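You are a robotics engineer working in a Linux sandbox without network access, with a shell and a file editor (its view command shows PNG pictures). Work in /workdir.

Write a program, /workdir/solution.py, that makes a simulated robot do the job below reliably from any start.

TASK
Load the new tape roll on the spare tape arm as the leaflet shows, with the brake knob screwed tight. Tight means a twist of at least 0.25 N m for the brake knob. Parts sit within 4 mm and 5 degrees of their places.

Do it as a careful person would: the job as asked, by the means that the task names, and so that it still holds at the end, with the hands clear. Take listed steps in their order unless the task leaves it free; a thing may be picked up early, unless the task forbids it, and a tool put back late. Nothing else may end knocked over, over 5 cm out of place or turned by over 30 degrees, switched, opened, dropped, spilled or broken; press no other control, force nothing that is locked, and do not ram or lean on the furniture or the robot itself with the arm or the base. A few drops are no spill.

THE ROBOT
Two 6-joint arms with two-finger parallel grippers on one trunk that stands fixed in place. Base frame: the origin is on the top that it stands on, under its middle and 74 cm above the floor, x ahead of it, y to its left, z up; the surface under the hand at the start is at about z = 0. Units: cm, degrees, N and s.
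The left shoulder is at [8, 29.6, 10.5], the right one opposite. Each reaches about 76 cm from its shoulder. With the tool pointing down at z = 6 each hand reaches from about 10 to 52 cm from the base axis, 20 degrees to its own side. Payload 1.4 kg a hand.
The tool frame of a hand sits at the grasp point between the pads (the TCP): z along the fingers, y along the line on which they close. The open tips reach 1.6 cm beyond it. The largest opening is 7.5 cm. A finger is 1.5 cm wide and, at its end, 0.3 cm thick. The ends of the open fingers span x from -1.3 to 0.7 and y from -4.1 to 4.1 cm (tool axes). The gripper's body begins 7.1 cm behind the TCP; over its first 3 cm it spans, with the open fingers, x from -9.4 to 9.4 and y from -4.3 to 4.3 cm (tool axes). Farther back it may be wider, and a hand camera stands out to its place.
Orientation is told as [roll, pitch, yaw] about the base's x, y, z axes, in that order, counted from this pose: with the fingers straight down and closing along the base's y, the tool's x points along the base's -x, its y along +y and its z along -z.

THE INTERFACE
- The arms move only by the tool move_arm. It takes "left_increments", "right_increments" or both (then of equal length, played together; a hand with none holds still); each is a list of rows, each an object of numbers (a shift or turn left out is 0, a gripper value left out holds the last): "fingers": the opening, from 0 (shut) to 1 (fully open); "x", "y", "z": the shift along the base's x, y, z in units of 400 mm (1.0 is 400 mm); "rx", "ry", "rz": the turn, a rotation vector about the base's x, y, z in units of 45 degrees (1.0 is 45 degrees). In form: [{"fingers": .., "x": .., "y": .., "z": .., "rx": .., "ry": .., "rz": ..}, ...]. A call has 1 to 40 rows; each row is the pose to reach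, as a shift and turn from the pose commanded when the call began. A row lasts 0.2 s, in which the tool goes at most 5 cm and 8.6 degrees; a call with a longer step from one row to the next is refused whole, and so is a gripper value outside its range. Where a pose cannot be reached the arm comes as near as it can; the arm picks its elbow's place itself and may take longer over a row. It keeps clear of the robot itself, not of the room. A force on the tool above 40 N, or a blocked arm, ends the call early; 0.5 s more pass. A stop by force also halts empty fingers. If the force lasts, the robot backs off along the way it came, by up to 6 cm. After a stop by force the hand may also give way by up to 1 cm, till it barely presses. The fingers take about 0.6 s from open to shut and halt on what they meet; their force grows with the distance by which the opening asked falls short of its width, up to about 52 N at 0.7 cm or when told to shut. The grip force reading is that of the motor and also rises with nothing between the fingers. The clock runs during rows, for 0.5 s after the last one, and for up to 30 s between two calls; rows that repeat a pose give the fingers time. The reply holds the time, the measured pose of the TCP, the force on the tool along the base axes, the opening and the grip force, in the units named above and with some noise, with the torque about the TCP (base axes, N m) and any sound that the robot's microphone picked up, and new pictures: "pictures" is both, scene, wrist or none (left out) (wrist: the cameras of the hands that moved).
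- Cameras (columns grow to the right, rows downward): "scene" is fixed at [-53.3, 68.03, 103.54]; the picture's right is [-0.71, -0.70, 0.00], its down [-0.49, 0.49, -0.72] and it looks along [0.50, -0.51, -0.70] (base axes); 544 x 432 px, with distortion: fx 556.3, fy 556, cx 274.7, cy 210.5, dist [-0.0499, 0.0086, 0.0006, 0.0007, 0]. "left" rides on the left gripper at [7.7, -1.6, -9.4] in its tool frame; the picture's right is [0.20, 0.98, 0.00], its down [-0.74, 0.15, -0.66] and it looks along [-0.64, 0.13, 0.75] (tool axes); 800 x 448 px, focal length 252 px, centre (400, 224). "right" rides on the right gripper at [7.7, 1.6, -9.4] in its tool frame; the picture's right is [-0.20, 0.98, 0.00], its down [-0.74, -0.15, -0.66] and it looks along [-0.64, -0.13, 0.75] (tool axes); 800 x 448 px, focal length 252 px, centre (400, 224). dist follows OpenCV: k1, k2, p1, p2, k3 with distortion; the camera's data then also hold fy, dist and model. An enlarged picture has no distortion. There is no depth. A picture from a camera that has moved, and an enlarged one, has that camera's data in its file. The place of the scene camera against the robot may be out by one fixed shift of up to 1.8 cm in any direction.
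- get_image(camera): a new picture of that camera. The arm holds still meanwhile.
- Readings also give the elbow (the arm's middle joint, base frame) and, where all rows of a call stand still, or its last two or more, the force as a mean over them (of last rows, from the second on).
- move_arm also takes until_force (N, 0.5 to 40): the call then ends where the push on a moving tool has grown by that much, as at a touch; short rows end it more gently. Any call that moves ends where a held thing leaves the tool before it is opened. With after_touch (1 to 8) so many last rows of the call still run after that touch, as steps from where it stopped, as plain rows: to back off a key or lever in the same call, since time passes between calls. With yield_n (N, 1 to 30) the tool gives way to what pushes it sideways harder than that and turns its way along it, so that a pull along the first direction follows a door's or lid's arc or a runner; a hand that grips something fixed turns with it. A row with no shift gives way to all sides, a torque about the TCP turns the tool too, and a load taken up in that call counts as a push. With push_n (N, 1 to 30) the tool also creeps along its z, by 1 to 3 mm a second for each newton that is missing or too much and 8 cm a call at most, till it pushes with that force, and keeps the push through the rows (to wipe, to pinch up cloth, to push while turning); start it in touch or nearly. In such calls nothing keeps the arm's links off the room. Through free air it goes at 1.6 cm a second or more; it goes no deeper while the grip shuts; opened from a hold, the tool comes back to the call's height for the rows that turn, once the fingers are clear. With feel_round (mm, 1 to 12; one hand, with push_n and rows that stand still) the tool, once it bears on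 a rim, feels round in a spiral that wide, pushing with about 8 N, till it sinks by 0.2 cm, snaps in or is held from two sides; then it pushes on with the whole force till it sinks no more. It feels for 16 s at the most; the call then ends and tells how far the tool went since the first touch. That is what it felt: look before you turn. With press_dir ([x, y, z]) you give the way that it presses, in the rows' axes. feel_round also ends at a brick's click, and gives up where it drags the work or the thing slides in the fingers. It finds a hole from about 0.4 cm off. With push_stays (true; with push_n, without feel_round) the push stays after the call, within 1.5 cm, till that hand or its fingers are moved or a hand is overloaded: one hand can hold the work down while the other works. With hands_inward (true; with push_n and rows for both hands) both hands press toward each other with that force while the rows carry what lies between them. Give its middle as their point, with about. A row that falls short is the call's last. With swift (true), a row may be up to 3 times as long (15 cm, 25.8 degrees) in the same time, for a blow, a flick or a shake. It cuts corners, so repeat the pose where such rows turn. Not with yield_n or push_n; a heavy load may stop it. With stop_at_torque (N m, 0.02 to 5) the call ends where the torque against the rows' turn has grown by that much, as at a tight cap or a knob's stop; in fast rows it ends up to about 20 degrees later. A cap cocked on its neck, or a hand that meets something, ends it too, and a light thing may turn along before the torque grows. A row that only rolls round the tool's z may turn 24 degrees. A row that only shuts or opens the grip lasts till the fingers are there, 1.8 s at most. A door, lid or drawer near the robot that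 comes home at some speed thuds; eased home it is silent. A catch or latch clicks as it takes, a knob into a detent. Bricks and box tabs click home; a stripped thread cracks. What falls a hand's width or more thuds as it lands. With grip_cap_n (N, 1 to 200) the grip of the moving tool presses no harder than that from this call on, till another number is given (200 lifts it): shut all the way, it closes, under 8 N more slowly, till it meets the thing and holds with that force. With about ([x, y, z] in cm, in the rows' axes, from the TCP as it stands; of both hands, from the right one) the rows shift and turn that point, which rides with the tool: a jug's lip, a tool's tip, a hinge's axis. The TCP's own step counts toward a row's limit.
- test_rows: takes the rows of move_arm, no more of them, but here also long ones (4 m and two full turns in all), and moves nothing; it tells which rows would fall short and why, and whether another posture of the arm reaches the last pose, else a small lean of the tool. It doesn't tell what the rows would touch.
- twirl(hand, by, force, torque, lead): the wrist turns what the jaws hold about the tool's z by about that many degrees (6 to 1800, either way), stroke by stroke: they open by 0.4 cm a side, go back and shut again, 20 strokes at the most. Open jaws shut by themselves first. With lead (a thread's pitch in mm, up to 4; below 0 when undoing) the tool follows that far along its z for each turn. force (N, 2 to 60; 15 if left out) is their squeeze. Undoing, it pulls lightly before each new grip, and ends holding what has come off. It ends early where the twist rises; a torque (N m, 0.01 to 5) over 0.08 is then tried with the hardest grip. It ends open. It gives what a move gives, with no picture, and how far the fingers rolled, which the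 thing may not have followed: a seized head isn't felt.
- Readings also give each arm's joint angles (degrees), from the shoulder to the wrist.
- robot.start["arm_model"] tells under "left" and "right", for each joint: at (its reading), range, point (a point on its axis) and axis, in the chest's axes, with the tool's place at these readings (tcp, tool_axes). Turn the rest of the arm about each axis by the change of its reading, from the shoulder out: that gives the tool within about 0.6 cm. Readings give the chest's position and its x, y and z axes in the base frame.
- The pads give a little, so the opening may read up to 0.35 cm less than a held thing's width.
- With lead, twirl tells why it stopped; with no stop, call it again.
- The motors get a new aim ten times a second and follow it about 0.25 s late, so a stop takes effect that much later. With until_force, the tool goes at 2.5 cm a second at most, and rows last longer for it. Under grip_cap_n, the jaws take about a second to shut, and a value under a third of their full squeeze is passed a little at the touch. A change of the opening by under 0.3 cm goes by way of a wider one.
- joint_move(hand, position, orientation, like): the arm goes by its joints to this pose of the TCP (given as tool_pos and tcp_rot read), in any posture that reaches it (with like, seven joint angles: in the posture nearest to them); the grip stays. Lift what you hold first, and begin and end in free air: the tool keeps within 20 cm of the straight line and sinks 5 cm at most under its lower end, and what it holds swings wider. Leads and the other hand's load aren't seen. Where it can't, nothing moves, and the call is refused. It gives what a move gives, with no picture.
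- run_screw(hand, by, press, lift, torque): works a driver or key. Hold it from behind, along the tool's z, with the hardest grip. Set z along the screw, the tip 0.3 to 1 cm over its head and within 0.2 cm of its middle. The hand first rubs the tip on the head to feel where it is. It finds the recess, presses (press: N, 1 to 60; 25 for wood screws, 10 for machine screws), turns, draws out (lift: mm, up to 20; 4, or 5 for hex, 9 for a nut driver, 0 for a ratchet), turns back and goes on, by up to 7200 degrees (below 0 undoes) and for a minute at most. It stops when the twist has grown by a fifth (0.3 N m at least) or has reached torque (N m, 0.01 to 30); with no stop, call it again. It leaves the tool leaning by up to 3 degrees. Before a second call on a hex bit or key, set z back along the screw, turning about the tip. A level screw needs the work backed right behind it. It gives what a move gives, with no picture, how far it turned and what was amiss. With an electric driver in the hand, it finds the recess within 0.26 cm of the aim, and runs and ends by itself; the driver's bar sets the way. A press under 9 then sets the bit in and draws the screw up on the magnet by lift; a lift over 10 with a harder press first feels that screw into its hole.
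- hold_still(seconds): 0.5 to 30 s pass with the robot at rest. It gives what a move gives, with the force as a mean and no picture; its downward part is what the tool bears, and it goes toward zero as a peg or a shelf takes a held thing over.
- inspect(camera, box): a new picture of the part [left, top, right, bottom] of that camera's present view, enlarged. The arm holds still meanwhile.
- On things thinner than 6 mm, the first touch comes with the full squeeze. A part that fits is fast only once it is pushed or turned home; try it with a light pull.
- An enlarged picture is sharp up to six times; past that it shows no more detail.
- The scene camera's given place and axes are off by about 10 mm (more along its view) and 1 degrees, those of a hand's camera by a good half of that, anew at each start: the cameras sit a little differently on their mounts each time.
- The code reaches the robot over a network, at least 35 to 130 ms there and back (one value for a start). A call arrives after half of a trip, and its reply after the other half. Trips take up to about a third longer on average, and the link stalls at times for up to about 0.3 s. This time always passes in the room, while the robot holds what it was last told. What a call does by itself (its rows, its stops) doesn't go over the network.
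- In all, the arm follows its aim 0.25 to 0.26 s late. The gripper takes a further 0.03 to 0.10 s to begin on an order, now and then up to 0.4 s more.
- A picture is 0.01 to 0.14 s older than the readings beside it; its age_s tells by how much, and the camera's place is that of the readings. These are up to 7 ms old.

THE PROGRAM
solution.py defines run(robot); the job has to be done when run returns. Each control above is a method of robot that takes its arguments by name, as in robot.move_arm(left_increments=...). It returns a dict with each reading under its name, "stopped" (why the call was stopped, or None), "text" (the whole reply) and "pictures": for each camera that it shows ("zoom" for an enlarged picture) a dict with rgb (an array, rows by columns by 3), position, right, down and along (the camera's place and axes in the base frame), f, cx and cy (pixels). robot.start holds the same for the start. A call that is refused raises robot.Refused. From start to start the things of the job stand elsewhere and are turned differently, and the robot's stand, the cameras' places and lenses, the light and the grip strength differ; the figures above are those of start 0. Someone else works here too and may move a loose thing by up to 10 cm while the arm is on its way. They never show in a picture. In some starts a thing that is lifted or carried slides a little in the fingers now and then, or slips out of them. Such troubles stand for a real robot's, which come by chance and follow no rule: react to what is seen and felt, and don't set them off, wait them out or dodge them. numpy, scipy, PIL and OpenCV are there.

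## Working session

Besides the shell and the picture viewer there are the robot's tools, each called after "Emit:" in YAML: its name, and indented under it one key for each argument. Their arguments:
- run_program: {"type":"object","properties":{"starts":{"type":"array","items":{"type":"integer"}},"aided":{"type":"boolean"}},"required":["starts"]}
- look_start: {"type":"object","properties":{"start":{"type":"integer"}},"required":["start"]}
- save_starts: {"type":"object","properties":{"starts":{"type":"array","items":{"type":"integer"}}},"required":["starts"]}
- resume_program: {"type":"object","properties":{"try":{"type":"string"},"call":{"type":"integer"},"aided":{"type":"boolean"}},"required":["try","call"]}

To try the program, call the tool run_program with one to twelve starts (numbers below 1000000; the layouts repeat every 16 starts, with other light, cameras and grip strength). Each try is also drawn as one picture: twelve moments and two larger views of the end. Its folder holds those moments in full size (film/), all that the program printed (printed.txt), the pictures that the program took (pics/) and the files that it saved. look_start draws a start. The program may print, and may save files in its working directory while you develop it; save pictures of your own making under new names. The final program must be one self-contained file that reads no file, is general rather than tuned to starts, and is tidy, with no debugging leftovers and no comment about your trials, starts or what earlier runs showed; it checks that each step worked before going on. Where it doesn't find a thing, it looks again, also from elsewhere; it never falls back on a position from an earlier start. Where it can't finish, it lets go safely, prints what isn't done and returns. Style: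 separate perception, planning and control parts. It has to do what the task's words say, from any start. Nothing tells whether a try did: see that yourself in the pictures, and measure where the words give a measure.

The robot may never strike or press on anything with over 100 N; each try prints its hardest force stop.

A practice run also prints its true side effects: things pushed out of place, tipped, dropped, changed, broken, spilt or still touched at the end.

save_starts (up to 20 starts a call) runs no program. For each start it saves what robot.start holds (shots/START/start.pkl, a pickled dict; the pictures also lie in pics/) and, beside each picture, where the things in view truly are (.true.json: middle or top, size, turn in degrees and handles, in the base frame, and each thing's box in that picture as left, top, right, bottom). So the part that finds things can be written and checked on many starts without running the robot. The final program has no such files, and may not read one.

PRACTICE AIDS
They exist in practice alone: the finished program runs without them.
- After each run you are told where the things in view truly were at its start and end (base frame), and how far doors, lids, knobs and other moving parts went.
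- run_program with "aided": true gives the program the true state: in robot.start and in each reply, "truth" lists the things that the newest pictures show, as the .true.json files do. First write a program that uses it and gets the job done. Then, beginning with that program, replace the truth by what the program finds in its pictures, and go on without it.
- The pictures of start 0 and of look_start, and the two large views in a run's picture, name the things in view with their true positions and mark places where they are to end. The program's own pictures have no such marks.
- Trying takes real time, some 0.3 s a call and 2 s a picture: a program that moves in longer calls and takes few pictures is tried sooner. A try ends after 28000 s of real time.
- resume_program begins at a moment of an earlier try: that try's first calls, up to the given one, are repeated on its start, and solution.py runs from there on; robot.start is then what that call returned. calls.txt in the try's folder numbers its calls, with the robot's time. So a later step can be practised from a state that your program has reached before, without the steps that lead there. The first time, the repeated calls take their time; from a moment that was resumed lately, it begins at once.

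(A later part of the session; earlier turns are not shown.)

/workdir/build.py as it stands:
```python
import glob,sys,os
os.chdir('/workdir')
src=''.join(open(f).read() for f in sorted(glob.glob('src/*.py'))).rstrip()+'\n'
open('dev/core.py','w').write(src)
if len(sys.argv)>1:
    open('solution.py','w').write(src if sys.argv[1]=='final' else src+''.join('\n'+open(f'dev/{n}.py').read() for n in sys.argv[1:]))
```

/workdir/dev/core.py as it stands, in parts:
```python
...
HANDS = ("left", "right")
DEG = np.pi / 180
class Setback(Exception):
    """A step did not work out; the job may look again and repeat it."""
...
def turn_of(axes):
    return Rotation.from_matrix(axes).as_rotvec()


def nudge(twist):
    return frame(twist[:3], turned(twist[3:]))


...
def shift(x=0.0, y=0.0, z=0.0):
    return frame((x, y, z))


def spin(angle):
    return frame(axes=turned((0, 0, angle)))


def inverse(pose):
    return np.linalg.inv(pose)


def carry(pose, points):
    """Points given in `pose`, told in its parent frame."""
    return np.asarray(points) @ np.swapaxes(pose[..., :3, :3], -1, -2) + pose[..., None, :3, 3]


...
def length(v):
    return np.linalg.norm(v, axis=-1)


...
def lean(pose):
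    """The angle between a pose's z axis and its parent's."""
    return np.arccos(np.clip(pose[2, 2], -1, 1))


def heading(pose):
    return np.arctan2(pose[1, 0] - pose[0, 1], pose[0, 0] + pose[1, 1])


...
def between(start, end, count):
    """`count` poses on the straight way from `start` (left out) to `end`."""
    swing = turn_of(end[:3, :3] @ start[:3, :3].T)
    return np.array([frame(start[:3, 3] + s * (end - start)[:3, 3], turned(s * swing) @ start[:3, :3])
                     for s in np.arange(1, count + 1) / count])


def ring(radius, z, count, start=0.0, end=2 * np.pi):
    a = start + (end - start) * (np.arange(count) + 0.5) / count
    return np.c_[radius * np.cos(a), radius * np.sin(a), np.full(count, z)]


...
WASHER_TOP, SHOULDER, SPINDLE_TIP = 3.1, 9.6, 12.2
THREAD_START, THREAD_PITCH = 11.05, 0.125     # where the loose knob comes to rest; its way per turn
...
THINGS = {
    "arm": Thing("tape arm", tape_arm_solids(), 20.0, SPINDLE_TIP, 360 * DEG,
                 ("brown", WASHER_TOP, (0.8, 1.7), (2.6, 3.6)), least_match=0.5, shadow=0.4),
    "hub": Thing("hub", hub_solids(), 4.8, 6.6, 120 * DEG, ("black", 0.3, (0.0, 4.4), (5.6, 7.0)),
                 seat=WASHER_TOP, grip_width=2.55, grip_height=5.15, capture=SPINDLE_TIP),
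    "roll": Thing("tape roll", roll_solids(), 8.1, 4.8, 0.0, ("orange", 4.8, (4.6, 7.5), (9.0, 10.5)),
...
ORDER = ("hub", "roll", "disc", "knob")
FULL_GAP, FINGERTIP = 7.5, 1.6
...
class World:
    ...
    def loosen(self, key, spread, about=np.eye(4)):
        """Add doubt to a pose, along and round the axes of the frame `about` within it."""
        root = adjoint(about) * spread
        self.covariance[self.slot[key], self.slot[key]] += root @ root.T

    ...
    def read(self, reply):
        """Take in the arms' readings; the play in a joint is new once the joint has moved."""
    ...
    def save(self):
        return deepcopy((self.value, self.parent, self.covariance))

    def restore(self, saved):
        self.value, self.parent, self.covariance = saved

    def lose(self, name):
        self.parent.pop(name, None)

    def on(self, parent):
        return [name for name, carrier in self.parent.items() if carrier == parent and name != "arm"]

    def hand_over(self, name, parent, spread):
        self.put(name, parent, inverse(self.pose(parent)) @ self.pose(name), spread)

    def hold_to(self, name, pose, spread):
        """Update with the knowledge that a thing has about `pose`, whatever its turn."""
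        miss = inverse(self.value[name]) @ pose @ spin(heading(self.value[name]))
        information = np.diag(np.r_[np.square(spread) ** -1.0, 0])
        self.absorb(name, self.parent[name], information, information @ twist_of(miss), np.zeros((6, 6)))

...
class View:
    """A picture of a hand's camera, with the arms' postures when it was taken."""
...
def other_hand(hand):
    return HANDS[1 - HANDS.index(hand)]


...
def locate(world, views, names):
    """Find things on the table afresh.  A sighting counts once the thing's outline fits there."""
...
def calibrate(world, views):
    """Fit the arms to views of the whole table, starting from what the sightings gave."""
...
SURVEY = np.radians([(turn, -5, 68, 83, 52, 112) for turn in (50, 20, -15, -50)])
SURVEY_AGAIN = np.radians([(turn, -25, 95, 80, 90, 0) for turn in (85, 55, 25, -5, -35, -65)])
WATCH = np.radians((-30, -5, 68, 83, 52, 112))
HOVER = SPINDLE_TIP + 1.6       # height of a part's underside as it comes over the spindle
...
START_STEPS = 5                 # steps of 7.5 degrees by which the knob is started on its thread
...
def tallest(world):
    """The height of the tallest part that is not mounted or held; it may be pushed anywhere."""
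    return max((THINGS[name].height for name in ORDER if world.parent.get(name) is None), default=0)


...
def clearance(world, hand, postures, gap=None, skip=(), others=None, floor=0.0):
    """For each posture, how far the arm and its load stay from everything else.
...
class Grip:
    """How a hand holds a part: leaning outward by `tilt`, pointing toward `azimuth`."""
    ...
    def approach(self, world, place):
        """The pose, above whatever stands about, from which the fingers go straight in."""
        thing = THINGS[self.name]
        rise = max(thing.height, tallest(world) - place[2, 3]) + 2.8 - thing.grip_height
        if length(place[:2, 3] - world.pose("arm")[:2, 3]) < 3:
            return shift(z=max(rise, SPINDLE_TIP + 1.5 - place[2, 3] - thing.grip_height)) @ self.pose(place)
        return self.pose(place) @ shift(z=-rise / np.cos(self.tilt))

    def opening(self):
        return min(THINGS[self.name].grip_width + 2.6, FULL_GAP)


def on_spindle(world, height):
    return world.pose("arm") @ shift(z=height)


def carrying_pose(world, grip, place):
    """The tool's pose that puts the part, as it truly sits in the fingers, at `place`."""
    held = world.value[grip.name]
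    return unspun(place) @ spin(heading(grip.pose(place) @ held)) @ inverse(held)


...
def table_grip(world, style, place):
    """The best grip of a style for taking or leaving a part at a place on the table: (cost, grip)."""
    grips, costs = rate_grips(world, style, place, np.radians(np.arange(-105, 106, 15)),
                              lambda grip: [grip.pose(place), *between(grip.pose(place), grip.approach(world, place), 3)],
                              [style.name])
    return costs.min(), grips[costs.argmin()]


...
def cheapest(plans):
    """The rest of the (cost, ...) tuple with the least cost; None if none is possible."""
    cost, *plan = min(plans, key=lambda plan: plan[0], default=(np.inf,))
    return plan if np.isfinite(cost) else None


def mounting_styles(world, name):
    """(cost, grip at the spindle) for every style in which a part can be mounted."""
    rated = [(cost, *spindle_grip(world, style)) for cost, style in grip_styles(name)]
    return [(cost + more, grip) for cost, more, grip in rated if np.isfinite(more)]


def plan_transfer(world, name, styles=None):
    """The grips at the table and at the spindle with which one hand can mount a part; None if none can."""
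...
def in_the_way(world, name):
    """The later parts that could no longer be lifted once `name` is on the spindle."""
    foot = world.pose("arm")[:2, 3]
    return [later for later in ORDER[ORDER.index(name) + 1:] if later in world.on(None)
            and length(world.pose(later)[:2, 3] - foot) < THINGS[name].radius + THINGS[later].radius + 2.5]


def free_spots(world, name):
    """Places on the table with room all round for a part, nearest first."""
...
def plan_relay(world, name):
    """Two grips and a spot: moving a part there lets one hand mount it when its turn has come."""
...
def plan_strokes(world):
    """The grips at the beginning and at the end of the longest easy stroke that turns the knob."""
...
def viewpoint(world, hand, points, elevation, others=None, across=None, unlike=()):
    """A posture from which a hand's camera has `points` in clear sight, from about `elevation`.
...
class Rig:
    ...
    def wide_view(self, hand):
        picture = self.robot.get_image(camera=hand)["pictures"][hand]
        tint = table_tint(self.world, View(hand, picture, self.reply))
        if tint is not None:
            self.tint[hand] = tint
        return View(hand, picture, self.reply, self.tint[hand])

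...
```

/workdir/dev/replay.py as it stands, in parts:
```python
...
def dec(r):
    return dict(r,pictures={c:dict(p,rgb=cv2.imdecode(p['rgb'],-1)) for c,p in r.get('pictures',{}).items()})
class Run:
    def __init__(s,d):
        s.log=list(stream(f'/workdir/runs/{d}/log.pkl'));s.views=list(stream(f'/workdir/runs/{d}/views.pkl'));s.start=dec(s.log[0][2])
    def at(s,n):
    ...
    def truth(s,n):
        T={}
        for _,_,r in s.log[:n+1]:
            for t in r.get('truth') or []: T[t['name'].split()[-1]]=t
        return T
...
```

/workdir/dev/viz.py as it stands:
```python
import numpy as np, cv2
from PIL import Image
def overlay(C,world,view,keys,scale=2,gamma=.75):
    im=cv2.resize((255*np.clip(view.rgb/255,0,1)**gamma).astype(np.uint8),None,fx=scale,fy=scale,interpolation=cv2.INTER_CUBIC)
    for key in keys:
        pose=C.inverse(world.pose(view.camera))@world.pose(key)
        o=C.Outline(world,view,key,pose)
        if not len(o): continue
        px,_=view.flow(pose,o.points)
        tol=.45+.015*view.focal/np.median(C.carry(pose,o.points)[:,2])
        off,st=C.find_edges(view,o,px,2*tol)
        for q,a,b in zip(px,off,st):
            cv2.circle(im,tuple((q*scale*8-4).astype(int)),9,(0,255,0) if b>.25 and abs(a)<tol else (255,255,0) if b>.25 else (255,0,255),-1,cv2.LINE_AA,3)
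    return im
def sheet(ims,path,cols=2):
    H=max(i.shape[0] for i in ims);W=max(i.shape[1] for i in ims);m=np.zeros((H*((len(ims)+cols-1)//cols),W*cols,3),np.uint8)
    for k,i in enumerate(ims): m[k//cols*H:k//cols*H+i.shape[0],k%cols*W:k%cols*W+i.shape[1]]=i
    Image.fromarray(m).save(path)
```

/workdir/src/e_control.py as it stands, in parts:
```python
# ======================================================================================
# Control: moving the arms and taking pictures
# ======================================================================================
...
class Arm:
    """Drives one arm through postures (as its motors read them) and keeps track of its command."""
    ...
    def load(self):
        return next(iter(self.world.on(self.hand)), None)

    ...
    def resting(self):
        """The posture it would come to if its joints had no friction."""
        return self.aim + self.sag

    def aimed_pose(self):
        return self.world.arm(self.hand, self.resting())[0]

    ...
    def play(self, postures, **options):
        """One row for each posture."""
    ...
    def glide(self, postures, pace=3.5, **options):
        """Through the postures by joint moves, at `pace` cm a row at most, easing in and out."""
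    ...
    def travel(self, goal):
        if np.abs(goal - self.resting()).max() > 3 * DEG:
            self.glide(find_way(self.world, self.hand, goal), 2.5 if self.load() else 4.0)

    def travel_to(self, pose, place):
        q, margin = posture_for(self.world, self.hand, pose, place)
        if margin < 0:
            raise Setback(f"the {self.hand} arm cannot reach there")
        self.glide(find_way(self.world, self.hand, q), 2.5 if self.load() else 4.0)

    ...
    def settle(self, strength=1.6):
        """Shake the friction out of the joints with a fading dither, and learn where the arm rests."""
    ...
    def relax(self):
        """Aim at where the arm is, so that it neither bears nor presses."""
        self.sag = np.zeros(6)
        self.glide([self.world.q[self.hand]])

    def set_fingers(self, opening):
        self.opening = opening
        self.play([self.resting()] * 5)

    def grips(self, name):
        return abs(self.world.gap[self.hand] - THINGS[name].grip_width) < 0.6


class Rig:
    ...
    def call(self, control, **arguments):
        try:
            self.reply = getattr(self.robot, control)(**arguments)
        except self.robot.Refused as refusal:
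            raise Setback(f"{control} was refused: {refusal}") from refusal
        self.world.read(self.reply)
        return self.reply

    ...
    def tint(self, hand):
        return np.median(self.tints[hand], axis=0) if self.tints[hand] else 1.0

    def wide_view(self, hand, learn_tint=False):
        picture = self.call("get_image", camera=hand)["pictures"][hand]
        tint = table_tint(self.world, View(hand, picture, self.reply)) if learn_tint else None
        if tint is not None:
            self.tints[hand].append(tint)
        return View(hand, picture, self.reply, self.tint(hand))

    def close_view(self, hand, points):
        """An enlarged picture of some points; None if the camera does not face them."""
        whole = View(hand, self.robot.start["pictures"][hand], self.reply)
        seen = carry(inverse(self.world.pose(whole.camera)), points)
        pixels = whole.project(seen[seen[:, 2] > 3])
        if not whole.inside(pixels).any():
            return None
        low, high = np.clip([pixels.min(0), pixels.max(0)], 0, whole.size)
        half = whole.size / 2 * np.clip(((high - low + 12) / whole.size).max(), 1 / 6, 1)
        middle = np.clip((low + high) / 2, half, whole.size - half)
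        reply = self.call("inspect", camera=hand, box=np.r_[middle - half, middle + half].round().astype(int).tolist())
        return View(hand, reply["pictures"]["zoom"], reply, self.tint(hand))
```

```bash
cd /workdir && export OMP_NUM_THREADS=1 && python - <<'EOF'
p='src/e_control.py';s=open(p).read()
s=s.replace('picture = self.call("get_image", camera=hand)["pictures"][hand]','picture = self.robot.get_image(camera=hand)["pictures"][hand]')
s=s.replace('''        reply = self.call("inspect", camera=hand, box=np.r_[middle - half, middle + half].round().astype(int).tolist())
        return View(hand, reply["pictures"]["zoom"], reply, self.tint(hand))''','''        reply = self.robot.inspect(camera=hand, box=np.r_[middle - half, middle + half].round().astype(int).tolist())
        return View(hand, reply["pictures"]["zoom"], self.reply, self.tint(hand))''')
open(p,'w').write(s)
EOF
cat > src/f_looking.py <<'EOF'
# ======================================================================================
# The job: looking
# ======================================================================================

ON_TABLE = np.r_[1, 1, 0.01, 0.1 * DEG, 0.1 * DEG, 3 * DEG]     # doubt about a thing that stands on the table
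SLIDE = np.r_[0.25, 0.03, 0.25, 0.3 * DEG, 3 * DEG, 0.3 * DEG]  # how a held part can slide between the pads


def extent(world, name, margin=0.6):
    """Points that enclose a thing (of the tape arm: its spindle and what lies round its foot)."""
    thing = THINGS[name]
    if name == "arm":
        local = np.vstack([ring(4.0 + margin, 0, 8), ring(margin, SPINDLE_TIP + margin, 4)])
    else:
        local = np.vstack([ring(thing.radius + margin, z, 12) for z in (-margin, thing.height + margin)])
    return carry(world.pose(name), local)


def study(rig, hand, names, any_turn=False):
    """Enlarge some things in a hand's camera and refine them; tells for each what `track` found."""
    view = rig.close_view(hand, np.vstack([extent(rig.world, name) for name in names]))
    return [view and track(rig.world, view, name, any_turn) for name in names]


def study_load(rig, arm, observer=None):
    """Measure how a part sits in the fingers, where it may have slid since the last look."""
    world, name = rig.world, arm.load()
    pads = inverse(world.value[name]) @ shift(z=FINGERTIP / 2)
    for allowance in (1, 4):
        world.loosen(name, allowance * SLIDE, pads)
        if any([study(rig, hand, [name])[0] for hand in (arm.hand, observer) if hand]):
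            return
    arm.set_fingers(0)
    raise Setback(f"the {THINGS[name].title} does not show in the fingers")


def glance(rig, hand):
    """Check what is known against a wide view, and find anew what is lost or has been moved."""
    world, view = rig.world, rig.wide_view(hand)
    track(world, view, hand)
    gone = [name for name in list(world.parent) if track(world, view, name) is False and name in world.on(None)]
    for name in gone + [name for name in THINGS if name not in world.parent]:
        before = world.save()
        if locate(world, [view], [name]):
            world.restore(before)


def leave_start(rig):
    for arm in rig.arms.values():
        arm.slide(shift(-6, 0, 8) @ arm.aimed_pose() @ nudge(np.r_[0, 0, 0, 0, -15 * DEG, 0]), 2.0)
    for arm in rig.arms.values():
        arm.glide([np.radians((-10, -25, 85, 80, 90, 0))], 4.0)


def survey(rig):
    """Look over the whole table from above, find the things and calibrate both arms on them."""
    world, views = rig.world, []
    for hand, arm in rig.arms.items():
        for posture in SURVEY:
            arm.travel(posture)
            views.append(rig.wide_view(hand, learn_tint=True))
            track(world, views[-1], hand)
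            views[-1].slopes.clear()
        arm.travel(WATCH)
    locate(world, views, ("roll", "disc", "arm", "hub", "knob"))
    calibrate(world, views)
    world.read(rig.reply)


def search(rig, name):
    """Look from one place after another until a lost thing is found."""
    for postures, arm in product((SURVEY, SURVEY_AGAIN), rig.arms.values()):
        for posture in postures:
            if name not in rig.world.parent:
                arm.travel(posture)
                glance(rig, arm.hand)
        arm.travel(WATCH)
    if name not in rig.world.parent:
        raise Setback(f"the {THINGS[name].title} is not to be seen")


def watch_spindle(rig, hand, radius, heights, others=None, across=None):
    """Bring a hand's camera to where it sees a stretch of the spindle from the side."""
    points = carry(rig.world.pose("arm"), np.vstack([ring(radius, z, 6) for z in heights]))
    rig.arms[hand].travel(viewpoint(rig.world, hand, points, 22 * DEG, others, across))
    glance(rig, hand)


def study_spindle(rig, hand):
    """Refine a camera against the tape arm and what is on it already."""
    return any(study(rig, hand, ["arm", *rig.world.on("arm")]))


def measure_seat(rig, name, hands):
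    """Measure a part that was let go on the spindle."""
    world = rig.world
    for allowance in (1, 3):
        world.loosen(name, allowance * np.r_[0.15, 0.15, 0.4, 2 * DEG, 2 * DEG, 0])
        if any([study(rig, hand, [name], any_turn=True)[0] for hand in hands]):
            return
    world.lose(name)
    raise Setback(f"the {THINGS[name].title} does not show on the spindle")


def sits_at(world, name, height):
    """Whether a part is on the spindle, upright, and no higher than `height`."""
    if world.parent.get(name) != "arm":
        return False
    pose = world.value[name]
    return length(pose[:2, 3]) < 0.35 and pose[2, 3] < height + 0.3 and lean(pose) < 3.5 * DEG


EOF
cat > src/g_handling.py <<'EOF'
# ======================================================================================
# The job: handling
# ======================================================================================

TIGHT = 0.5         # N m beyond the joints' friction: twice what the task asks
THREAD_TURNS = (THREAD_START - THINGS["knob"].seat) / THREAD_PITCH


def reach_for(rig, grip):
    """Bring the open fingers round a part, guided by close looks."""
    world, arm, name = rig.world, rig.arms[grip.hand], grip.name
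    expected = world.pose(name)

    def look(any_turn):
        if world.parent[name] is None:
            world.loosen(name, 0.3 * ON_TABLE)
        if not study(rig, grip.hand, [name], any_turn)[0]:
            world.lose(name)
            raise Setback(f"the {THINGS[name].title} is not where it was")

    arm.opening = grip.opening()
    arm.travel_to(grip.approach(world, expected), expected)
    arm.settle()
    before = {other: world.pose(other)[:3, 3] for other in world.parent}
    glance(rig, grip.hand)
    look(any_turn=True)
    if any(length(world.pose(other)[:3, 3] - place) > 1.5 for other, place in before.items()):
        raise Setback("something has been moved")
    arm.slide(grip.approach(world, world.pose(name)))
    arm.glide(arm.postures(between(arm.aimed_pose(), grip.pose(world.pose(name)) @ shift(z=-0.4), 6)), 1.0, until_force=18)
    arm.settle(1.0)
    look(any_turn=False)
    arm.slide(shift(z=-0.2) @ grip.pose(world.pose(name)))


def close_on(rig, grip):
    arm = rig.arms[grip.hand]
    arm.set_fingers(0)
    if not arm.grips(grip.name):
        rig.world.lose(grip.name)
        raise Setback(f"the fingers missed the {THINGS[grip.name].title}")


def take(rig, grip):
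    """Pick a part up and lift it clear."""
    world, arm, name = rig.world, rig.arms[grip.hand], grip.name
    reach_for(rig, grip)
    close_on(rig, grip)
    place = world.pose(name)
    world.hand_over(name, grip.hand, np.r_[[0.25] * 3, 3 * DEG, 3 * DEG, 4 * DEG])
    clear = grip.approach(world, place)
    arm.slide(shift(z=3.0) @ grip.pose(place))
    arm.slide(shift(z=max(HOVER - place[2, 3] - (clear - grip.pose(place))[2, 3], 0) if place[2, 3] > 2 else 2.0) @ clear)
    arm.settle()
    study_load(rig, arm)


def lower(rig, grip, place):
    """Lower the held part until it stops, wiggling it past whatever it catches on.  True if it got to `place`."""
    world, arm = rig.world, rig.arms[grip.hand]

    def height():
        return (inverse(place) @ world.pose(grip.name))[2, 3]

    aim, wiggles = height(), 0
    while True:
        before, aim = height(), aim - 0.7
        arm.slide(carrying_pose(world, grip, place @ shift(z=aim)), 0.4)
        if height() < -1.0:
            return False
        if before - height() > 0.25 or height() - aim < 0.8:
            continue
        if height() < 0.35 or wiggles == 2:
            return height() < 0.35
        wiggles += 1
        a = np.linspace(0, 4 * np.pi, 28)[1:]
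        sway = np.sin(a / 4)[:, None] * np.c_[np.cos(a), np.sin(a), 0 * a, 4 * DEG * np.cos(a / 2), 4 * DEG * np.sin(a / 2), 0 * a]
        arm.play(arm.postures([carrying_pose(world, grip, place @ shift(z=aim) @ nudge(0.35 * wiggles * twist))
                               for twist in sway]))
        aim = min(aim + 0.7, height())


def let_go(rig, grip, parent):
    """Open the fingers without dragging the part, and draw them out."""
    world, arm, name = rig.world, rig.arms[grip.hand], grip.name
    arm.relax()
    world.hand_over(name, parent, np.r_[0.1, 0.1, 0.1, DEG, DEG, 4 * DEG])
    arm.set_fingers(THINGS[name].grip_width + (0.8 if name == "roll" else 2.0))
    arm.slide(grip.approach(world, world.pose(name)))


def put_down(rig, grip, spot):
    """Stand the held part on the table."""
    world, arm, name = rig.world, rig.arms[grip.hand], grip.name
    arm.travel_to(carrying_pose(world, grip, shift(z=tallest(world) + 3) @ spot), spot)
    arm.settle()
    glance(rig, grip.hand)
    study_load(rig, arm)
    if clearance(world, grip.hand, arm.postures([carrying_pose(world, grip, spot)]), floor=None)[0] < 0.5:
        raise Setback("the place on the table is no longer free")
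    arm.slide(carrying_pose(world, grip, shift(z=1.0) @ spot))
    if not lower(rig, grip, spot):
        raise Setback(f"the {THINGS[name].title} did not come down on the table")
    let_go(rig, grip, None)
    x, y, _ = world.pose(name)[:3, 3]
    world.put(name, None, shift(x, y) @ spin(heading(world.pose(name))), 0.4 * ON_TABLE)
    if not study(rig, grip.hand, [name], any_turn=True)[0]:
        world.lose(name)
        raise Setback(f"the {THINGS[name].title} does not stand where it was put")


def line_up(rig, grip, height):
    """Hold the part over the spindle until both cameras agree that it is on the axis."""
    world, arm, observer = rig.world, rig.arms[grip.hand], other_hand(grip.hand)
    for _ in range(4):
        arm.slide(carrying_pose(world, grip, on_spindle(world, height)))
        arm.settle(1.2)
        sighted = [study_spindle(rig, hand) for hand in (grip.hand, observer)]
        study_load(rig, arm, observer)
        miss = inverse(on_spindle(world, height)) @ world.pose(grip.name)
        if any(sighted) and length(miss[:2, 3]) < 0.1 and lean(miss) < 1.0 * DEG:
            return


def mount(rig, grip):
    """Lower the held part onto the spindle, let go and see how it sits.  The knob is started on its thread."""
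    world, arm, observer = rig.world, rig.arms[grip.hand], other_hand(grip.hand)
    name, thing = grip.name, THINGS[grip.name]
    rest = THREAD_START if name == "knob" else thing.seat
    arm.travel_to(carrying_pose(world, grip, on_spindle(world, HOVER)), world.pose("arm"))
    arm.settle()
    way = arm.postures([carrying_pose(world, grip, on_spindle(world, z)) for z in np.linspace(HOVER, rest, 3)])
    watch_spindle(rig, observer, min(thing.radius, 5), (thing.seat, HOVER + 0.7 * thing.height), way,
                  (world.pose("arm") - world.pose((grip.hand, "mount")))[:3, 3])
    study_load(rig, arm, observer)
    for _ in range(3):
        line_up(rig, grip, thing.capture + 0.6)
        if lower(rig, grip, on_spindle(world, rest)):
            break
        arm.slide(carrying_pose(world, grip, on_spindle(world, thing.capture + 1.2)), 0.5)
    else:
        raise Setback(f"the {thing.title} does not go onto the spindle")
    if name == "knob":
        turned_grip = replace(grip, azimuth=grip.azimuth - START_STEPS * 7.5 * DEG)
        arm.glide(arm.postures([carrying_pose(world, replace(grip, azimuth=azimuth), on_spindle(world, rest - 0.7))
                                for azimuth in np.linspace(grip.azimuth, turned_grip.azimuth, 5)]), 2.0)
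        grip = turned_grip
    let_go(rig, grip, "arm")
    measure_seat(rig, name, (observer, grip.hand))
    if not sits_at(world, name, rest):
        raise Setback(f"the {thing.title} does not sit right")
    world.hold_to(name, shift(z=rest), (0.1, 0.1, 0.1 if name == "knob" else 0.05, 0.5 * DEG, 0.5 * DEG))


class Screwing:
    """Turns the knob stroke by stroke, with the hand swinging round the spindle."""

    def __init__(self, rig):
        self.rig, self.world = rig, rig.world
        self.grip, self.reach = plan_strokes(rig.world)
        self.arm = rig.arms[self.grip.hand]
        self.idle_twists = []

    def pose(self, turn, press=0.0):
        grip = replace(self.grip, azimuth=self.grip.azimuth + turn)
        return grip.pose(on_spindle(self.world, self.world.value["knob"][2, 3] - press))

    def position(self):
        """How far the hand has truly swung from the middle of its arc."""
        return heading(self.arm.pose() @ inverse(self.pose(0)))

    def swing(self, turn, press=0.0, pace=4.0, **options):
        now = heading(self.arm.aimed_pose() @ inverse(self.pose(0)))
        self.arm.glide(self.arm.postures([self.pose(a, press) for a in np.linspace(now, turn, 13)[1:]]), pace, **options)

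    def twist(self):
        """The torque with which the knob resists being turned clockwise, joint friction included."""
        reply, hand = self.rig.reply, self.grip.hand
        lever = (self.arm.pose() - self.world.pose("arm"))[:3, 3] / 100
        return reply[hand + "_wrist_torque"][2] + np.cross(lever, reply[hand + "_wrist_force"])[2]

    def regrip(self, turn):
        self.arm.set_fingers(THINGS["knob"].grip_width + 1.6)
        self.swing(turn)
        close_on(self.rig, self.grip)

    def stroke(self, sense, press):
        """One stroke, clockwise if `sense` is 1.  True if the knob resisted before its end."""
        self.regrip(sense * self.reach)
        start, resisted = self.position(), False
        try:
            self.swing(-sense * self.reach, press, 2.5, **({"stop_at_torque": 0.3} if sense > 0 else {}))
            self.idle_twists += [self.twist()] * (sense > 0)
        except Stopped:
            resisted = True
        turn = self.position() - start
        self.world.turn("knob", turn)
        self.world.value["knob"] = shift(z=turn / (2 * np.pi) * THREAD_PITCH) @ self.world.value["knob"]
        return resisted

    def measure(self):
        """The knob's height as the camera sees it, with the fingers open in the middle of their arc."""
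        self.arm.set_fingers(self.grip.opening())
        self.swing(0.0)
        self.arm.settle(1.0)
        study_spindle(self.rig, self.grip.hand)
        self.world.loosen("knob", (0.02, 0.02, 0.3, 0.5 * DEG, 0.5 * DEG, 0))
        if not study(self.rig, self.grip.hand, ["knob"], any_turn=True)[0]:
            raise Setback("the brake knob does not show between the fingers")
        return self.world.value["knob"][2, 3]

    def run_down(self):
        """Screw the knob down until it resists.  False if it does not follow the thread."""
        strokes = int(np.ceil(2 * np.pi / self.reach))      # for two turns
        height = self.world.value["knob"][2, 3]
        for _ in range(int(THREAD_TURNS)):
            press = 0.6 if height > THREAD_START - 0.12 else 0.15
            if any(self.stroke(1, press) for _ in range(strokes)):
                return True
            height = self.measure()
        return False

    def pull_tight(self):
        """Go on in small steps until the measured twist is high enough; returns it."""
        friction = max(np.median(self.idle_twists), 0) if self.idle_twists else 0.2
        twists = []
        for _ in range(3):
            self.regrip(self.reach / 2)
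            for turn in np.arange(self.reach / 2, -self.reach, -4 * DEG)[1:]:
                self.arm.play(self.arm.postures([self.pose(turn)] * 2))
                twists.append(self.twist() - friction)
                if min(twists[-3:]) > TIGHT and len(twists) >= 3:
                    self.arm.relax()
                    return min(twists[-3:])
            self.arm.relax()
        raise Setback("the brake knob does not get tight")

    def undo(self):
        """Screw the knob back up until it is loose."""
        for _ in range(int((THREAD_START - self.world.value["knob"][2, 3]) / THREAD_PITCH * np.pi / self.reach) + 3):
            self.stroke(-1, 0.0)

    def leave(self):
        self.arm.set_fingers(self.grip.opening())
        self.swing(0.0)
        self.arm.slide(self.grip.approach(self.world, self.world.pose("knob")))


def tighten(rig):
    """Screw the knob down on the disc and tighten it; returns the twist that was measured."""
    screwing = Screwing(rig)
    rig.arms[other_hand(screwing.grip.hand)].travel(WATCH)
    reach_for(rig, screwing.grip)
    if not screwing.run_down() or screwing.measure() > THINGS["knob"].seat + 0.3:
        screwing.undo()
        screwing.leave()
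        return None
    twist = screwing.pull_tight()
    screwing.leave()
    return twist


EOF
cat > src/h_job.py <<'EOF'
# ======================================================================================
# The job: the order of the steps, and what to do after a setback
# ======================================================================================

TRIES = 10


def stand_back(rig):
    for arm in sorted(rig.arms.values(), key=lambda arm: -arm.pose()[2, 3]):
        if not arm.load():
            arm.opening = FULL_GAP
            arm.travel(WATCH)


def set_aside(rig, name):
    at_table, at_spot, spot = plan_relay(rig.world, name)
    take(rig, at_table)
    put_down(rig, at_spot, spot)
    stand_back(rig)


def fit(rig, name):
    """Bring a part from wherever it is onto the spindle."""
    world = rig.world
    for needed in ("arm", name):
        if needed not in world.parent:
            search(rig, needed)
    for later in in_the_way(world, name):
        set_aside(rig, later)
    if world.parent[name] == "arm":
        plan = cheapest(mounting_styles(world, name))
        plan = plan and plan * 2
    else:
        plan = plan_transfer(world, name)
        if not plan:
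            set_aside(rig, name)
            plan = plan_transfer(world, name)
    if not plan:
        raise Setback(f"no hand can bring the {THINGS[name].title} to the spindle")
    take(rig, plan[0])
    mount(rig, plan[1])


def back_out(arm):
    """Open empty fingers and draw them back from among the things."""
    world = arm.world
    arm.relax()
    arm.set_fingers(min(max(arm.opening, world.gap[arm.hand] + 1.0), FULL_GAP))
    rise = max(tallest(world), SPINDLE_TIP * (length((arm.pose() - world.pose("arm"))[:2, 3]) < 10)) + 4 - arm.pose()[2, 3]
    ways = [arm.pose() @ shift(z=-share * rise) for share in (1.1, 0.8, 0.5)]
    reachable = [pose for pose in ways if world.posture(arm.hand, pose, arm.resting())[1] > 0]
    if rise > 0 and reachable:
        arm.slide(reachable[0])


def put_away(rig, arm):
    """Stand a held part on the nearest free place."""
    world, name = rig.world, arm.load()
    part = world.pose(name)
    if length((part - world.pose("arm"))[:2, 3]) < 3 and part[2, 3] < HOVER:
        arm.slide(shift(z=HOVER - part[2, 3]) @ arm.aimed_pose(), 0.5)
    stand_back(rig)
    axes = world.value[name][:3, :3]
    style = Grip(name, arm.hand, np.arctan2(-axes[0, 2], -axes[2, 2]), 1 if world.value[name][1, 3] < 0 else -1)
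    for spot in free_spots(world, name):
        cost, grip = table_grip(world, style, spot)
        if np.isfinite(cost):
            return put_down(rig, grip, spot)
    raise Setback(f"no free place for the {THINGS[name].title}")


def recover(rig):
    """Get both hands empty and clear."""
    for _ in range(3):
        try:
            for arm in rig.arms.values():
                if not arm.load():
                    back_out(arm)
            for arm in rig.arms.values():
                if arm.load():
                    put_away(rig, arm)
            return stand_back(rig)
        except Setback as setback:
            print(f"While clearing the hands: {setback}.")


def persist(rig, step, *arguments):
    """Repeat a step until it gives a result."""
    for _ in range(TRIES):
        try:
            result = step(rig, *arguments)
            stand_back(rig)
            if result:
                return result
        except Setback as setback:
            print(f"Setback: {setback}.")
            recover(rig)
    return None


def seat_part(rig, name):
    if not sits_at(rig.world, name, THINGS[name].seat):
        fit(rig, name)
    return True


def fasten_knob(rig):
    if not sits_at(rig.world, "knob", THREAD_START):
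        fit(rig, "knob")
    twist = tighten(rig)
    if twist is None:
        stand_back(rig)
        fit(rig, "knob")
    return twist


def run(robot):
    rig = Rig(robot)
    leave_start(rig)
    survey(rig)
    for name in ORDER[:-1]:
        if not persist(rig, seat_part, name):
            print("Not done:", name)
            return
    twist = persist(rig, fasten_knob)
    print("Done" if twist else "Not done: knob", twist)
EOF
rm src/f_job.py; python build.py; python -m pyflakes dev/core.py 2>/dev/null | head; cat > dev/devlog.py <<'EOF'
import pickle,time,sys,traceback,copy
np.set_printoptions(precision=2,suppress=True,linewidth=200)
class Log:
    def __init__(s,robot):
        s.r=robot;s.start=robot.start;s.Refused=robot.Refused;s.f=open('log.pkl','wb');s.n=0;s.truth={};s.put('start',{},robot.start);s.t=0
    def put(s,n,k,r):
        r=dict(r);r['pictures']={c:dict(p,rgb=cv2.imencode('.jpg',p['rgb'][...,::-1],[cv2.IMWRITE_JPEG_QUALITY,98,cv2.IMWRITE_JPEG_SAMPLING_FACTOR,cv2.IMWRITE_JPEG_SAMPLING_FACTOR_444])[1],bgr=True) for c,p in r.get('pictures',{}).items()}
        for t in r.get('truth') or []: s.truth[t['name'].split()[-1]]=t
        pickle.dump((n,k,r),s.f);s.f.flush()
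    def __getattr__(s,n):
        if n.startswith('__'): raise AttributeError(n)
        def f(**k):
            r=getattr(s.r,n)(**k);s.n+=1;s.put(n,k,r);s.t=r.get('time_s',s.t)
            odd=[l for l in r['text'].split('\n') if not l.startswith(('left_','right_','time_s','chest','left joints','right joints'))]
            if odd and n not in('inspect','get_image'): note('!',odd)
            return r
        return f
DETAIL=open('detail.txt','w')
def note(*a):
    print(f'[{RIG[0].robot.n} {RIG[0].robot.t:.0f}s]',*a,file=DETAIL,flush=True)
_print=print
def say(*a):
    _print(f'[{RIG[0].robot.n}]',*a);note('**',*a)
_track,_match=track,match_outline
VIEWS=open('views.pkl','wb');LAST=[];STATES=open('states.pkl','wb')
def match_outline(w,v,k,*a):
    m=_match(w,v,k,*a);LAST.append(m);return m
def track(w,v,key,*a,**k):
    LAST.clear();r=_track(w,v,key,*a,**k);ms=[m for m in LAST if m]
    if ms:
        m=max(ms,key=lambda m:m.quality)
        if RIG[0].robot.n>23 and key not in HANDS: note(f'      {v.hand} x{v.focal/251.6:.1f} {key} {r} n{m.count} q{m.quality:.2f}',m.twist[:3],np.degrees(m.twist[3:]))
        pickle.dump(dict(n=RIG[0].robot.n,hand=v.hand,key=key,ok=r,q_=m.quality,value=w.value,parent=w.parent,q=w.q,gap=w.gap,tint=RIG[0].tint(v.hand),focal=v.focal),VIEWS);VIEWS.flush()
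    return r
RIG=[]
_Rig=Rig
def Rig(robot):
    RIG.append(_Rig(Log(robot)));return RIG[0]
def tell(name):
    rig=RIG[0];w=rig.world
    if name not in w.parent or 'arm' not in w.parent: return f'{name} lost'
    t=rig.robot.truth.get(name);P=w.pose(name);A=w.pose('arm')
    c=carry(P,[(0,0,THINGS[name].height/2)])[0]-A[:3,3]
    return f"{name}@{w.parent[name]} {c} lean {lean(P)/DEG:.1f}"+(f" | truth {t['centre']} {t['tilt']}" if t else '')
def feel(arm):
    r=arm.rig.reply;h=arm.hand;D=arm.pose();A=arm.aimed_pose()
    return f'z {D[2,3]:.2f} lag {(D-A)[:3,3]} {np.degrees(turn_of(D[:3,:3]@A[:3,:3].T))} F {r[h+"_wrist_force"]} M {r[h+"_wrist_torque"]} gap {r[h+"_finger_gap"]}'
def snapshot(tag):
    rig=RIG[0];w=rig.world
    pickle.dump(dict(n=rig.robot.n,tag=tag,w=(w.value,w.parent,w.covariance,w.q,w.gap),tints=rig.tints,reply=dict(rig.reply,pictures={}),arms={h:(a.aim,a.sag,a.opening) for h,a in rig.arms.items()}),STATES);STATES.flush()
def short(x):
    if isinstance(x,Grip): return f'<{x.name} {x.hand} t{x.tilt/DEG:.0f} s{x.side} a{x.azimuth/DEG:.0f}>'
    if isinstance(x,np.ndarray) and x.shape==(4,4): return str(x[:3,3])
    if isinstance(x,Arm): return x.hand
    return str(x) if isinstance(x,(str,int,float,bool)) else ''
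def traced(f,owner=None):
    def g(*a,**k):
        name=next((x.name if isinstance(x,Grip) else x for x in a if isinstance(x,Grip) or isinstance(x,str) and x in THINGS),None)
        if name is None: name=next((x.load() for x in a if isinstance(x,Arm)),None)
        if f.__name__ in('fit','tighten','recover','search'): snapshot(f.__name__)
        note('>',f.__name__,*map(short,a))
        try: r=f(*a,**k)
        except Setback as e: note('X',f.__name__,e);raise
        if owner: note('<',f.__name__,short(r),'twist %.2f'%a[0].twist(),feel(a[0].arm),tell('knob'))
        else: note('<',f.__name__,short(r),tell(name) if name else '')
        return r
    return g
for _n in 'fit tighten recover search set_aside take reach_for put_down mount line_up lower let_go study_load measure_seat put_away'.split(): globals()[_n]=traced(globals()[_n])
for _n in 'stroke measure pull_tight undo'.split(): setattr(Screwing,_n,traced(getattr(Screwing,_n),True))
_slide=Arm.slide
def slide(s,*a,**k):
    _slide(s,*a,**k)
    if s.load(): note('    slide',feel(s))
Arm.slide=slide
_survey=survey
def survey(rig):
    _survey(rig)
    for n in THINGS: note(tell(n))
    if 'arm' in rig.world.parent: note('spindle',rig.world.pose('arm')[:3,3],heading(rig.world.pose('arm'))/DEG)
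def print(*a,**k):
    if k: _print(*a,**k)
    else: say(*a)
EOF
python - <<'EOF'
p='/workdir/dev/replay.py';s=open(p).read()
s=s.replace("rgb=cv2.imdecode(p['rgb'],-1))","rgb=np.ascontiguousarray(cv2.imdecode(p['rgb'],-1)[...,::-1 if p.get('bgr') else 1]))")
open(p,'w').write(s)
EOF
python build.py devlog; python -c "
import os;os.chdir('/workdir/tmp');import sys;sys.path.insert(0,'/workdir');import solution;print('ok')"
```

```text
ok
```

Emit:
run_program:
  starts: [0,1,2,3]
  aided: true

```text
start 0: the program ran to its end; ended at 769 s after 376 calls; force stops 0; side effects: none; picture: runs/013_start0/film.png
truly, at the start (base frame, cm): ribbed roll hub middle [21.0, -14.2, 3.3], turned 172.0 degrees; new sealer tape roll middle [22.4, 35.8, 2.4], turned 163.0 degrees; keeper disc middle [23.9, -43.0, 1.0], turned 48.0 degrees; brake knob middle [28.4, 10.7, 1.2], turned 16.0 degrees; leaflet middle [49.2, 14.8, 13.3], turned -87.0 degrees
truly, at the end (base frame, cm): ribbed roll hub middle [21.0, 0.0, 6.4], turned 167.0 degrees; new sealer tape roll middle [21.1, -0.1, 5.9], turned 61.0 degrees; keeper disc middle [21.0, 0.1, 9.3], turned 175.0 degrees; brake knob middle [28.4, 10.7, 1.2], turned 16.0 degrees; leaflet middle [49.2, 14.8, 13.3], turned -87.0 degrees
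[199] Setback: the brake knob is not where it was.
[218] Setback: the brake knob is not where it was.
[237] Setback: the brake knob is not where it was.
[256] Setback: the brake knob is not where it was.
[275] Setback: the brake knob is not where it was.
[294] Setback: the brake knob is not where it was.
[313] Setback: the brake knob is not where it was.
[332] Setback: the brake knob is not where it was.
[351] Setback: the brake knob is not where it was.
[370] Setback: the brake knob is not where it was.
[376] Not done: knob None

start 1: the program ran to its end; ended at 295 s after 110 calls; force stops 0; side effects: none; picture: runs/013_start1/film.png
truly, at the start (base frame, cm): ribbed roll hub middle [24.5, -30.9, 3.3], turned -147.0 degrees; new sealer tape roll middle [18.1, 4.7, 2.4], turned 111.0 degrees; keeper disc middle [31.1, -52.2, 1.0], turned 60.0 degrees; brake knob middle [21.7, -18.3, 1.2], turned 89.0 degrees; leaflet middle [52.2, 10.0, 13.3], turned -79.0 degrees
truly, at the end (base frame, cm): ribbed roll hub middle [26.1, -29.3, 2.8], turned -148.0 degrees; new sealer tape roll middle [18.1, 4.7, 2.4], turned 111.0 degrees; keeper disc middle [31.1, -52.2, 1.0], turned 60.0 degrees; brake knob middle [16.7, -11.2, 1.2], turned 129.0 degrees; leaflet middle [52.2, 10.0, 13.3], turned -79.0 degrees
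[65] Setback: the hub slipped out of the fingers.
[73] Setback: no hand can bring the hub within reach.
[77] Setback: no hand can bring the hub within reach.
[81] Setback: no hand can bring the hub within reach.
[85] Setback: no hand can bring the hub within reach.
[89] Setback: no hand can bring the hub within reach.
[93] Setback: no hand can bring the hub within reach.
[97] Setback: no hand can bring the hub within reach.
[101] Setback: no hand can bring the hub within reach.
[105] Setback: no hand can bring the hub within reach.
[110] Not done: hub

start 2: the program ran to its end; ended at 872 s after 402 calls; force stops 0; side effects: none; picture: runs/013_start2/film.png
truly, at the start (base frame, cm): ribbed roll hub middle [30.8, -1.0, 3.3], turned 140.0 degrees; new sealer tape roll middle [29.5, 41.9, 2.4], turned -85.0 degrees; keeper disc middle [5.7, -13.7, 1.0], turned -28.0 degrees; brake knob middle [33.5, -21.7, 1.2], turned -52.0 degrees; leaflet middle [57.0, 37.4, 13.3], turned -87.0 degrees
truly, at the end (base frame, cm): new sealer tape roll middle [26.0, 14.9, 5.9], turned -104.0 degrees; keeper disc middle [25.9, 15.0, 9.3], turned 40.0 degrees; brake knob middle [26.0, 15.0, 11.4], turned -21.0 degrees; leaflet middle [57.0, 37.4, 13.3], turned -87.0 degrees
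[78] Setback: the tape roll is not where it was.
[104] Setback: the tape roll is not where it was.
[130] Setback: the tape roll is not where it was.
[402] Done 0.606810522760667

start 3: the program ran to its end; ended at 838 s after 368 calls; force stops 0; side effects: none; picture: runs/013_start3/film.png
truly, at the start (base frame, cm): ribbed roll hub middle [46.9, -30.4, 3.3], turned 31.0 degrees; new sealer tape roll middle [38.4, 24.5, 2.4], turned -43.0 degrees; keeper disc middle [12.4, 9.7, 1.0], turned 121.0 degrees; brake knob middle [20.4, -14.9, 1.2], turned -130.0 degrees; leaflet middle [63.4, 38.9, 13.3], turned -90.0 degrees
truly, at the end (base frame, cm): new sealer tape roll middle [31.1, 10.0, 5.9], turned -84.0 degrees; keeper disc middle [31.0, 10.1, 9.3], turned 97.0 degrees; brake knob middle [31.0, 10.0, 11.4], turned -128.0 degrees; leaflet middle [63.4, 38.9, 13.3], turned -90.0 degrees
[26] Setback: something has been moved.
[47] Setback: the hub slipped out of the fingers.
[368] Done 0.5614844556838022
```

```bash
cd /workdir && sed -n 1,200p runs/013_start1/detail.txt | cut -c1-190 | grep -v "x1.0" | head -n 60; echo; sed -n 1,200p runs/013_start3/detail.txt | cut -c1-190 | grep -v "x1.0" | sed -n 6,52p
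```

```text
[22 36s] arm@None [-0.01  0.02  6.1 ] lean 0.2
[22 36s] hub@None [ -6.6  -10.94   3.31] lean 0.0 | truth [24.5, -30.9, 3.3] 0
[22 36s] roll@None [-13.02  24.93   2.4 ] lean 0.1 | truth [18.1, 4.7, 2.4] 0
[22 36s] disc@None [  0.   -32.42   1.  ] lean 0.1 | truth [31.1, -52.2, 1.0] 0
[22 36s] knob@None [-9.34  1.76  1.17] lean 0.0 | truth [21.7, -18.3, 1.2] 0
[22 36s] spindle [ 31.68 -20.71   0.  ] -0.07175472279252869
[22 36s] > fit  hub
[22 36s] > set_aside  knob
[22 36s] > take  <knob right t20 s1 a-13>
[22 36s] > reach_for  <knob right t20 s1 a-13>
[26 65s]       right x4.4 knob True n153 q0.72 [-0.1  -0.01  0.09] [-0.03 -0.01 11.97]
[30 74s]       right x3.4 knob True n141 q0.68 [-0.08  0.14  0.19] [ 0.12 -0.24  0.45]
[31 76s] < reach_for  knob@None [-9.47  1.77  1.17] lean 0.0 | truth [21.7, -18.3, 1.2] 0
[33 80s]     slide z 4.73 lag [-0.25 -0.14 -0.51] [-0.3   0.36  0.13] F [0.6, 0.2, -2.7] M [0.02, -0.06, 0.02] gap 4.49
[34 82s]     slide z 12.54 lag [-0.16 -0.09 -0.4 ] [ 0.18  0.77 -0.03] F [0.8, 0.1, -3.7] M [0.1, -0.03, -0.02] gap 4.49
[35 85s] > study_load  right
[36 85s]       right x3.4 knob True n108 q0.83 [-0.    0.01  0.04] [ 0.23  0.02 -0.07]
[36 85s] < study_load  knob@right [-12.64   2.47  11.94] lean 0.4 | truth [18.5, -17.6, 11.8] 0
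[36 85s] < take  knob@right [-12.64   2.47  11.94] lean 0.4 | truth [18.5, -17.6, 11.8] 0
[36 85s] > put_down  <knob right t20 s1 a25> [ 17. -12.   0.]
[39 91s] > study_load  right
[40 91s]       right x3.4 knob True n108 q0.84 [-0.01  0.    0.01] [-0.2  -0.11 -0.07]
[40 91s] < study_load  knob@right [-14.64   8.45  10.51] lean 0.8 | truth [16.4, -11.5, 10.4] 1
[41 95s]     slide z 3.69 lag [0.04 0.18 0.44] [ 0.2  -0.36 -0.08] F [-1.0, 0.0, 1.4] M [-0.05, 0.0, -0.04] gap 4.47
[41 95s] > lower  <knob right t20 s1 a25> [ 17. -12.   0.]
[42 96s]     slide z 3.47 lag [0.11 0.14 0.48] [ 0.4  -0.37 -0.01] F [-1.9, -0.3, 2.1] M [-0.05, 0.03, -0.02] gap 4.47
[43 98s]     slide z 2.80 lag [0.06 0.06 0.5 ] [ 0.36 -0.29 -0.  ] F [-0.2, 1.6, 2.4] M [-0.1, 0.04, -0.1] gap 4.47
[44 99s]     slide z 2.28 lag [0.13 0.2  0.68] [ 0.42 -0.37 -0.  ] F [-0.8, 1.8, 5.6] M [-0.13, 0.05, -0.09] gap 4.46
[45 101s]     slide z 2.25 lag [0.14 0.23 1.36] [ 0.44 -0.37  0.  ] F [-2.0, 0.4, 13.2] M [-0.18, 0.05, -0.07] gap 4.46
[45 101s] < lower  knob@right [-14.46   8.92   1.26] lean 0.6 | truth [16.7, -11.3, 1.2] 0
[45 101s] > let_go  <knob right t20 s1 a25> 
[48 106s] < let_go  knob@None [-14.48   8.89   1.31] lean 0.6 | truth [16.7, -11.2, 1.2] 0
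[49 106s]       right x4.5 knob True n144 q0.69 [ 0.03 -0.01  0.19] [ 0.09 -0.31  2.1 ]
[49 106s] < put_down  knob@None [-14.47   8.81   1.18] lean 0.0 | truth [16.7, -11.2, 1.2] 0
[50 113s] < set_aside  knob@None [-14.47   8.81   1.18] lean 0.0 | truth [16.7, -11.2, 1.2] 0
[50 113s] > take  <hub right t25 s1 a-48>
[50 113s] > reach_for  <hub right t25 s1 a-48>
[54 120s]       right x2.1 hub True n111 q0.91 [-0.05  0.03  0.06] [ 0.02 -0.05 -0.24]
[58 127s]       right x1.8 hub True n113 q0.89 [-0.06 -0.05  0.08] [-0.   -0.06 -0.1 ]
[59 129s] < reach_for  hub@None [ -6.65 -10.94   3.33] lean 0.1 | truth [24.5, -30.9, 3.3] 0
[61 133s]     slide z 9.13 lag [-0.3  -0.03 -0.51] [-0.27  0.5   0.16] F [0.1, -0.3, -2.3] M [-0.02, -0.08, -0.05] gap 2.47
[62 134s]     slide z 12.35 lag [-0.18 -0.04 -0.54] [0.38 0.93 0.09] F [0.0, 0.1, -1.8] M [0.0, -0.04, 0.03] gap 2.47
[63 137s] > study_load  right
[64 137s]       right x1.8 hub True n96 q0.92 [ 0.12 -0.01  0.03] [ 0.21  0.15 -2.15]
[64 137s] < study_load  hub@right [-8.03 -9.6   9.32] lean 1.2 | truth [23.1, -29.6, 9.2] 1
[64 137s] < take  hub@right [-8.03 -9.6   9.32] lean 1.2 | truth [23.1, -29.6, 9.2] 1
[64 137s] > mount  <hub right t25 s1 a20>
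[65 141s] ! ['heard: thud', 'stopped in row 12 (right hand): the held thing left the tool; the commanded pose is now the measured one']
[65 141s] X mount the hub slipped out of the fingers
[65 141s] X fit the hub slipped out of the fingers
[65 141s] ** Setback: the hub slipped out of the fingers.
[65 141s] > recover 
[70 151s] < recover  
[70 151s] > fit  hub
[70 151s] > search  hub
[73 160s] < search  hub@None [-13.93  25.03   3.31] lean 0.0 | truth [26.1, -29.3, 2.8] 119
[73 160s] > set_aside  hub
[73 160s] X set_aside no hand can bring the hub within reach
[73 160s] X fit no hand can bring the hub within reach
[73 160s] ** Setback: no hand can bring the hub within reach.

[22 36s] spindle [30.94  9.85 -0.01] -1.0964970257391826
[22 36s] > fit  hub
[22 36s] > take  <hub right t30 s1 a-2>
[22 36s] > reach_for  <hub right t30 s1 a-2>
[26 66s]       right x2.0 hub True n112 q0.91 [-0.1   0.03  0.09] [0.24 0.22 0.62]
[26 66s] X reach_for something has been moved
[26 66s] X take something has been moved
[26 66s] X fit something has been moved
[26 66s] ** Setback: something has been moved.
[26 66s] > recover 
[32 80s] < recover  
[32 80s] > fit  hub
[32 80s] > take  <hub right t30 s1 a7>
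[32 80s] > reach_for  <hub right t30 s1 a7>
[36 88s]       right x2.1 hub True n112 q0.93 [-0.05  0.03  0.06] [ 0.1  -0.   -0.46]
[40 96s]       right x1.7 hub True n114 q0.90 [-0.02 -0.03  0.11] [ 0.11 -0.05 -0.01]
[41 98s] < reach_for  hub@None [ 15.64 -35.25   3.32] lean 0.2 | truth [47.4, -24.8, 3.3] 0
[43 101s]     slide z 8.41 lag [-0.42  0.   -1.16] [-0.14  1.73 -0.24] F [-0.4, 1.0, -2.5] M [0.04, -0.05, -0.01] gap 2.49
[44 103s]     slide z 11.56 lag [-0.27 -0.01 -1.26] [-0.06  1.91 -0.2 ] F [0.0, -0.3, -2.7] M [0.01, -0.05, -0.03] gap 2.49
[45 106s] > study_load  right
[46 106s]       right x1.7 hub True n99 q0.90 [-0.01  0.01  0.04] [0.12 0.16 0.13]
[46 106s] < study_load  hub@right [ 12.7  -35.61   8.58] lean 2.1 | truth [44.4, -25.2, 8.4] 2
[46 106s] < take  hub@right [ 12.7  -35.61   8.58] lean 2.1 | truth [44.4, -25.2, 8.4] 2
[46 106s] > mount  <hub right t30 s1 a58>
[47 109s] ! ['heard: thud', 'stopped in row 11 (right hand): the held thing left the tool; the commanded pose is now the measured one']
[47 109s] X mount the hub slipped out of the fingers
[47 109s] X fit the hub slipped out of the fingers
[47 109s] ** Setback: the hub slipped out of the fingers.
[47 109s] > recover 
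[52 120s] < recover  
[52 120s] > fit  hub
[52 120s] > search  hub
[57 131s] < search  hub@None [ 15.76 -26.04   3.31] lean 0.0 | truth [47.1, -15.6, 3.3] 0
[57 131s] > take  <hub right t30 s1 a4>
[57 131s] > reach_for  <hub right t30 s1 a4>
[61 139s]       right x2.1 hub True n118 q0.92 [-0.05 -0.08  0.08] [ -0.02   0.06 -12.64]
[65 147s]       right x1.7 hub True n119 q0.90 [-0.04 -0.07  0.09] [0.08 0.04 0.  ]
[66 150s] < reach_for  hub@None [ 15.59 -26.02   3.31] lean 0.0 | truth [47.1, -15.6, 3.3] 0
[68 154s]     slide z 8.50 lag [-0.3  -0.16 -1.06] [-0.47  1.23  0.02] F [-1.8, -0.3, -3.1] M [0.01, -0.03, -0.01] gap 2.49
[69 156s]     slide z 11.46 lag [-0.12 -0.24 -1.34] [-0.31  1.81 -0.05] F [1.4, -0.5, -3.6] M [0.01, -0.06, 0.03] gap 2.49
[70 158s] > study_load  right
[71 158s]       right x1.7 hub True n107 q0.91 [-0.02  0.04 -0.02] [-0.07 -0.01  0.07]
[71 158s] < study_load  hub@right [ 12.72 -26.37   8.5 ] lean 1.9 | truth [44.2, -15.9, 8.4] 2
[71 158s] < take  hub@right [ 12.72 -26.37   8.5 ] lean 1.9 | truth [44.2, -15.9, 8.4] 2
[71 158s] > mount  <hub right t30 s1 a58>
[75 182s] > study_load  right left
[76 182s]       right x1.7 hub True n107 q0.86 [-0.01 -0.03  0.03] [ 0.07 -0.09  0.  ]
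```

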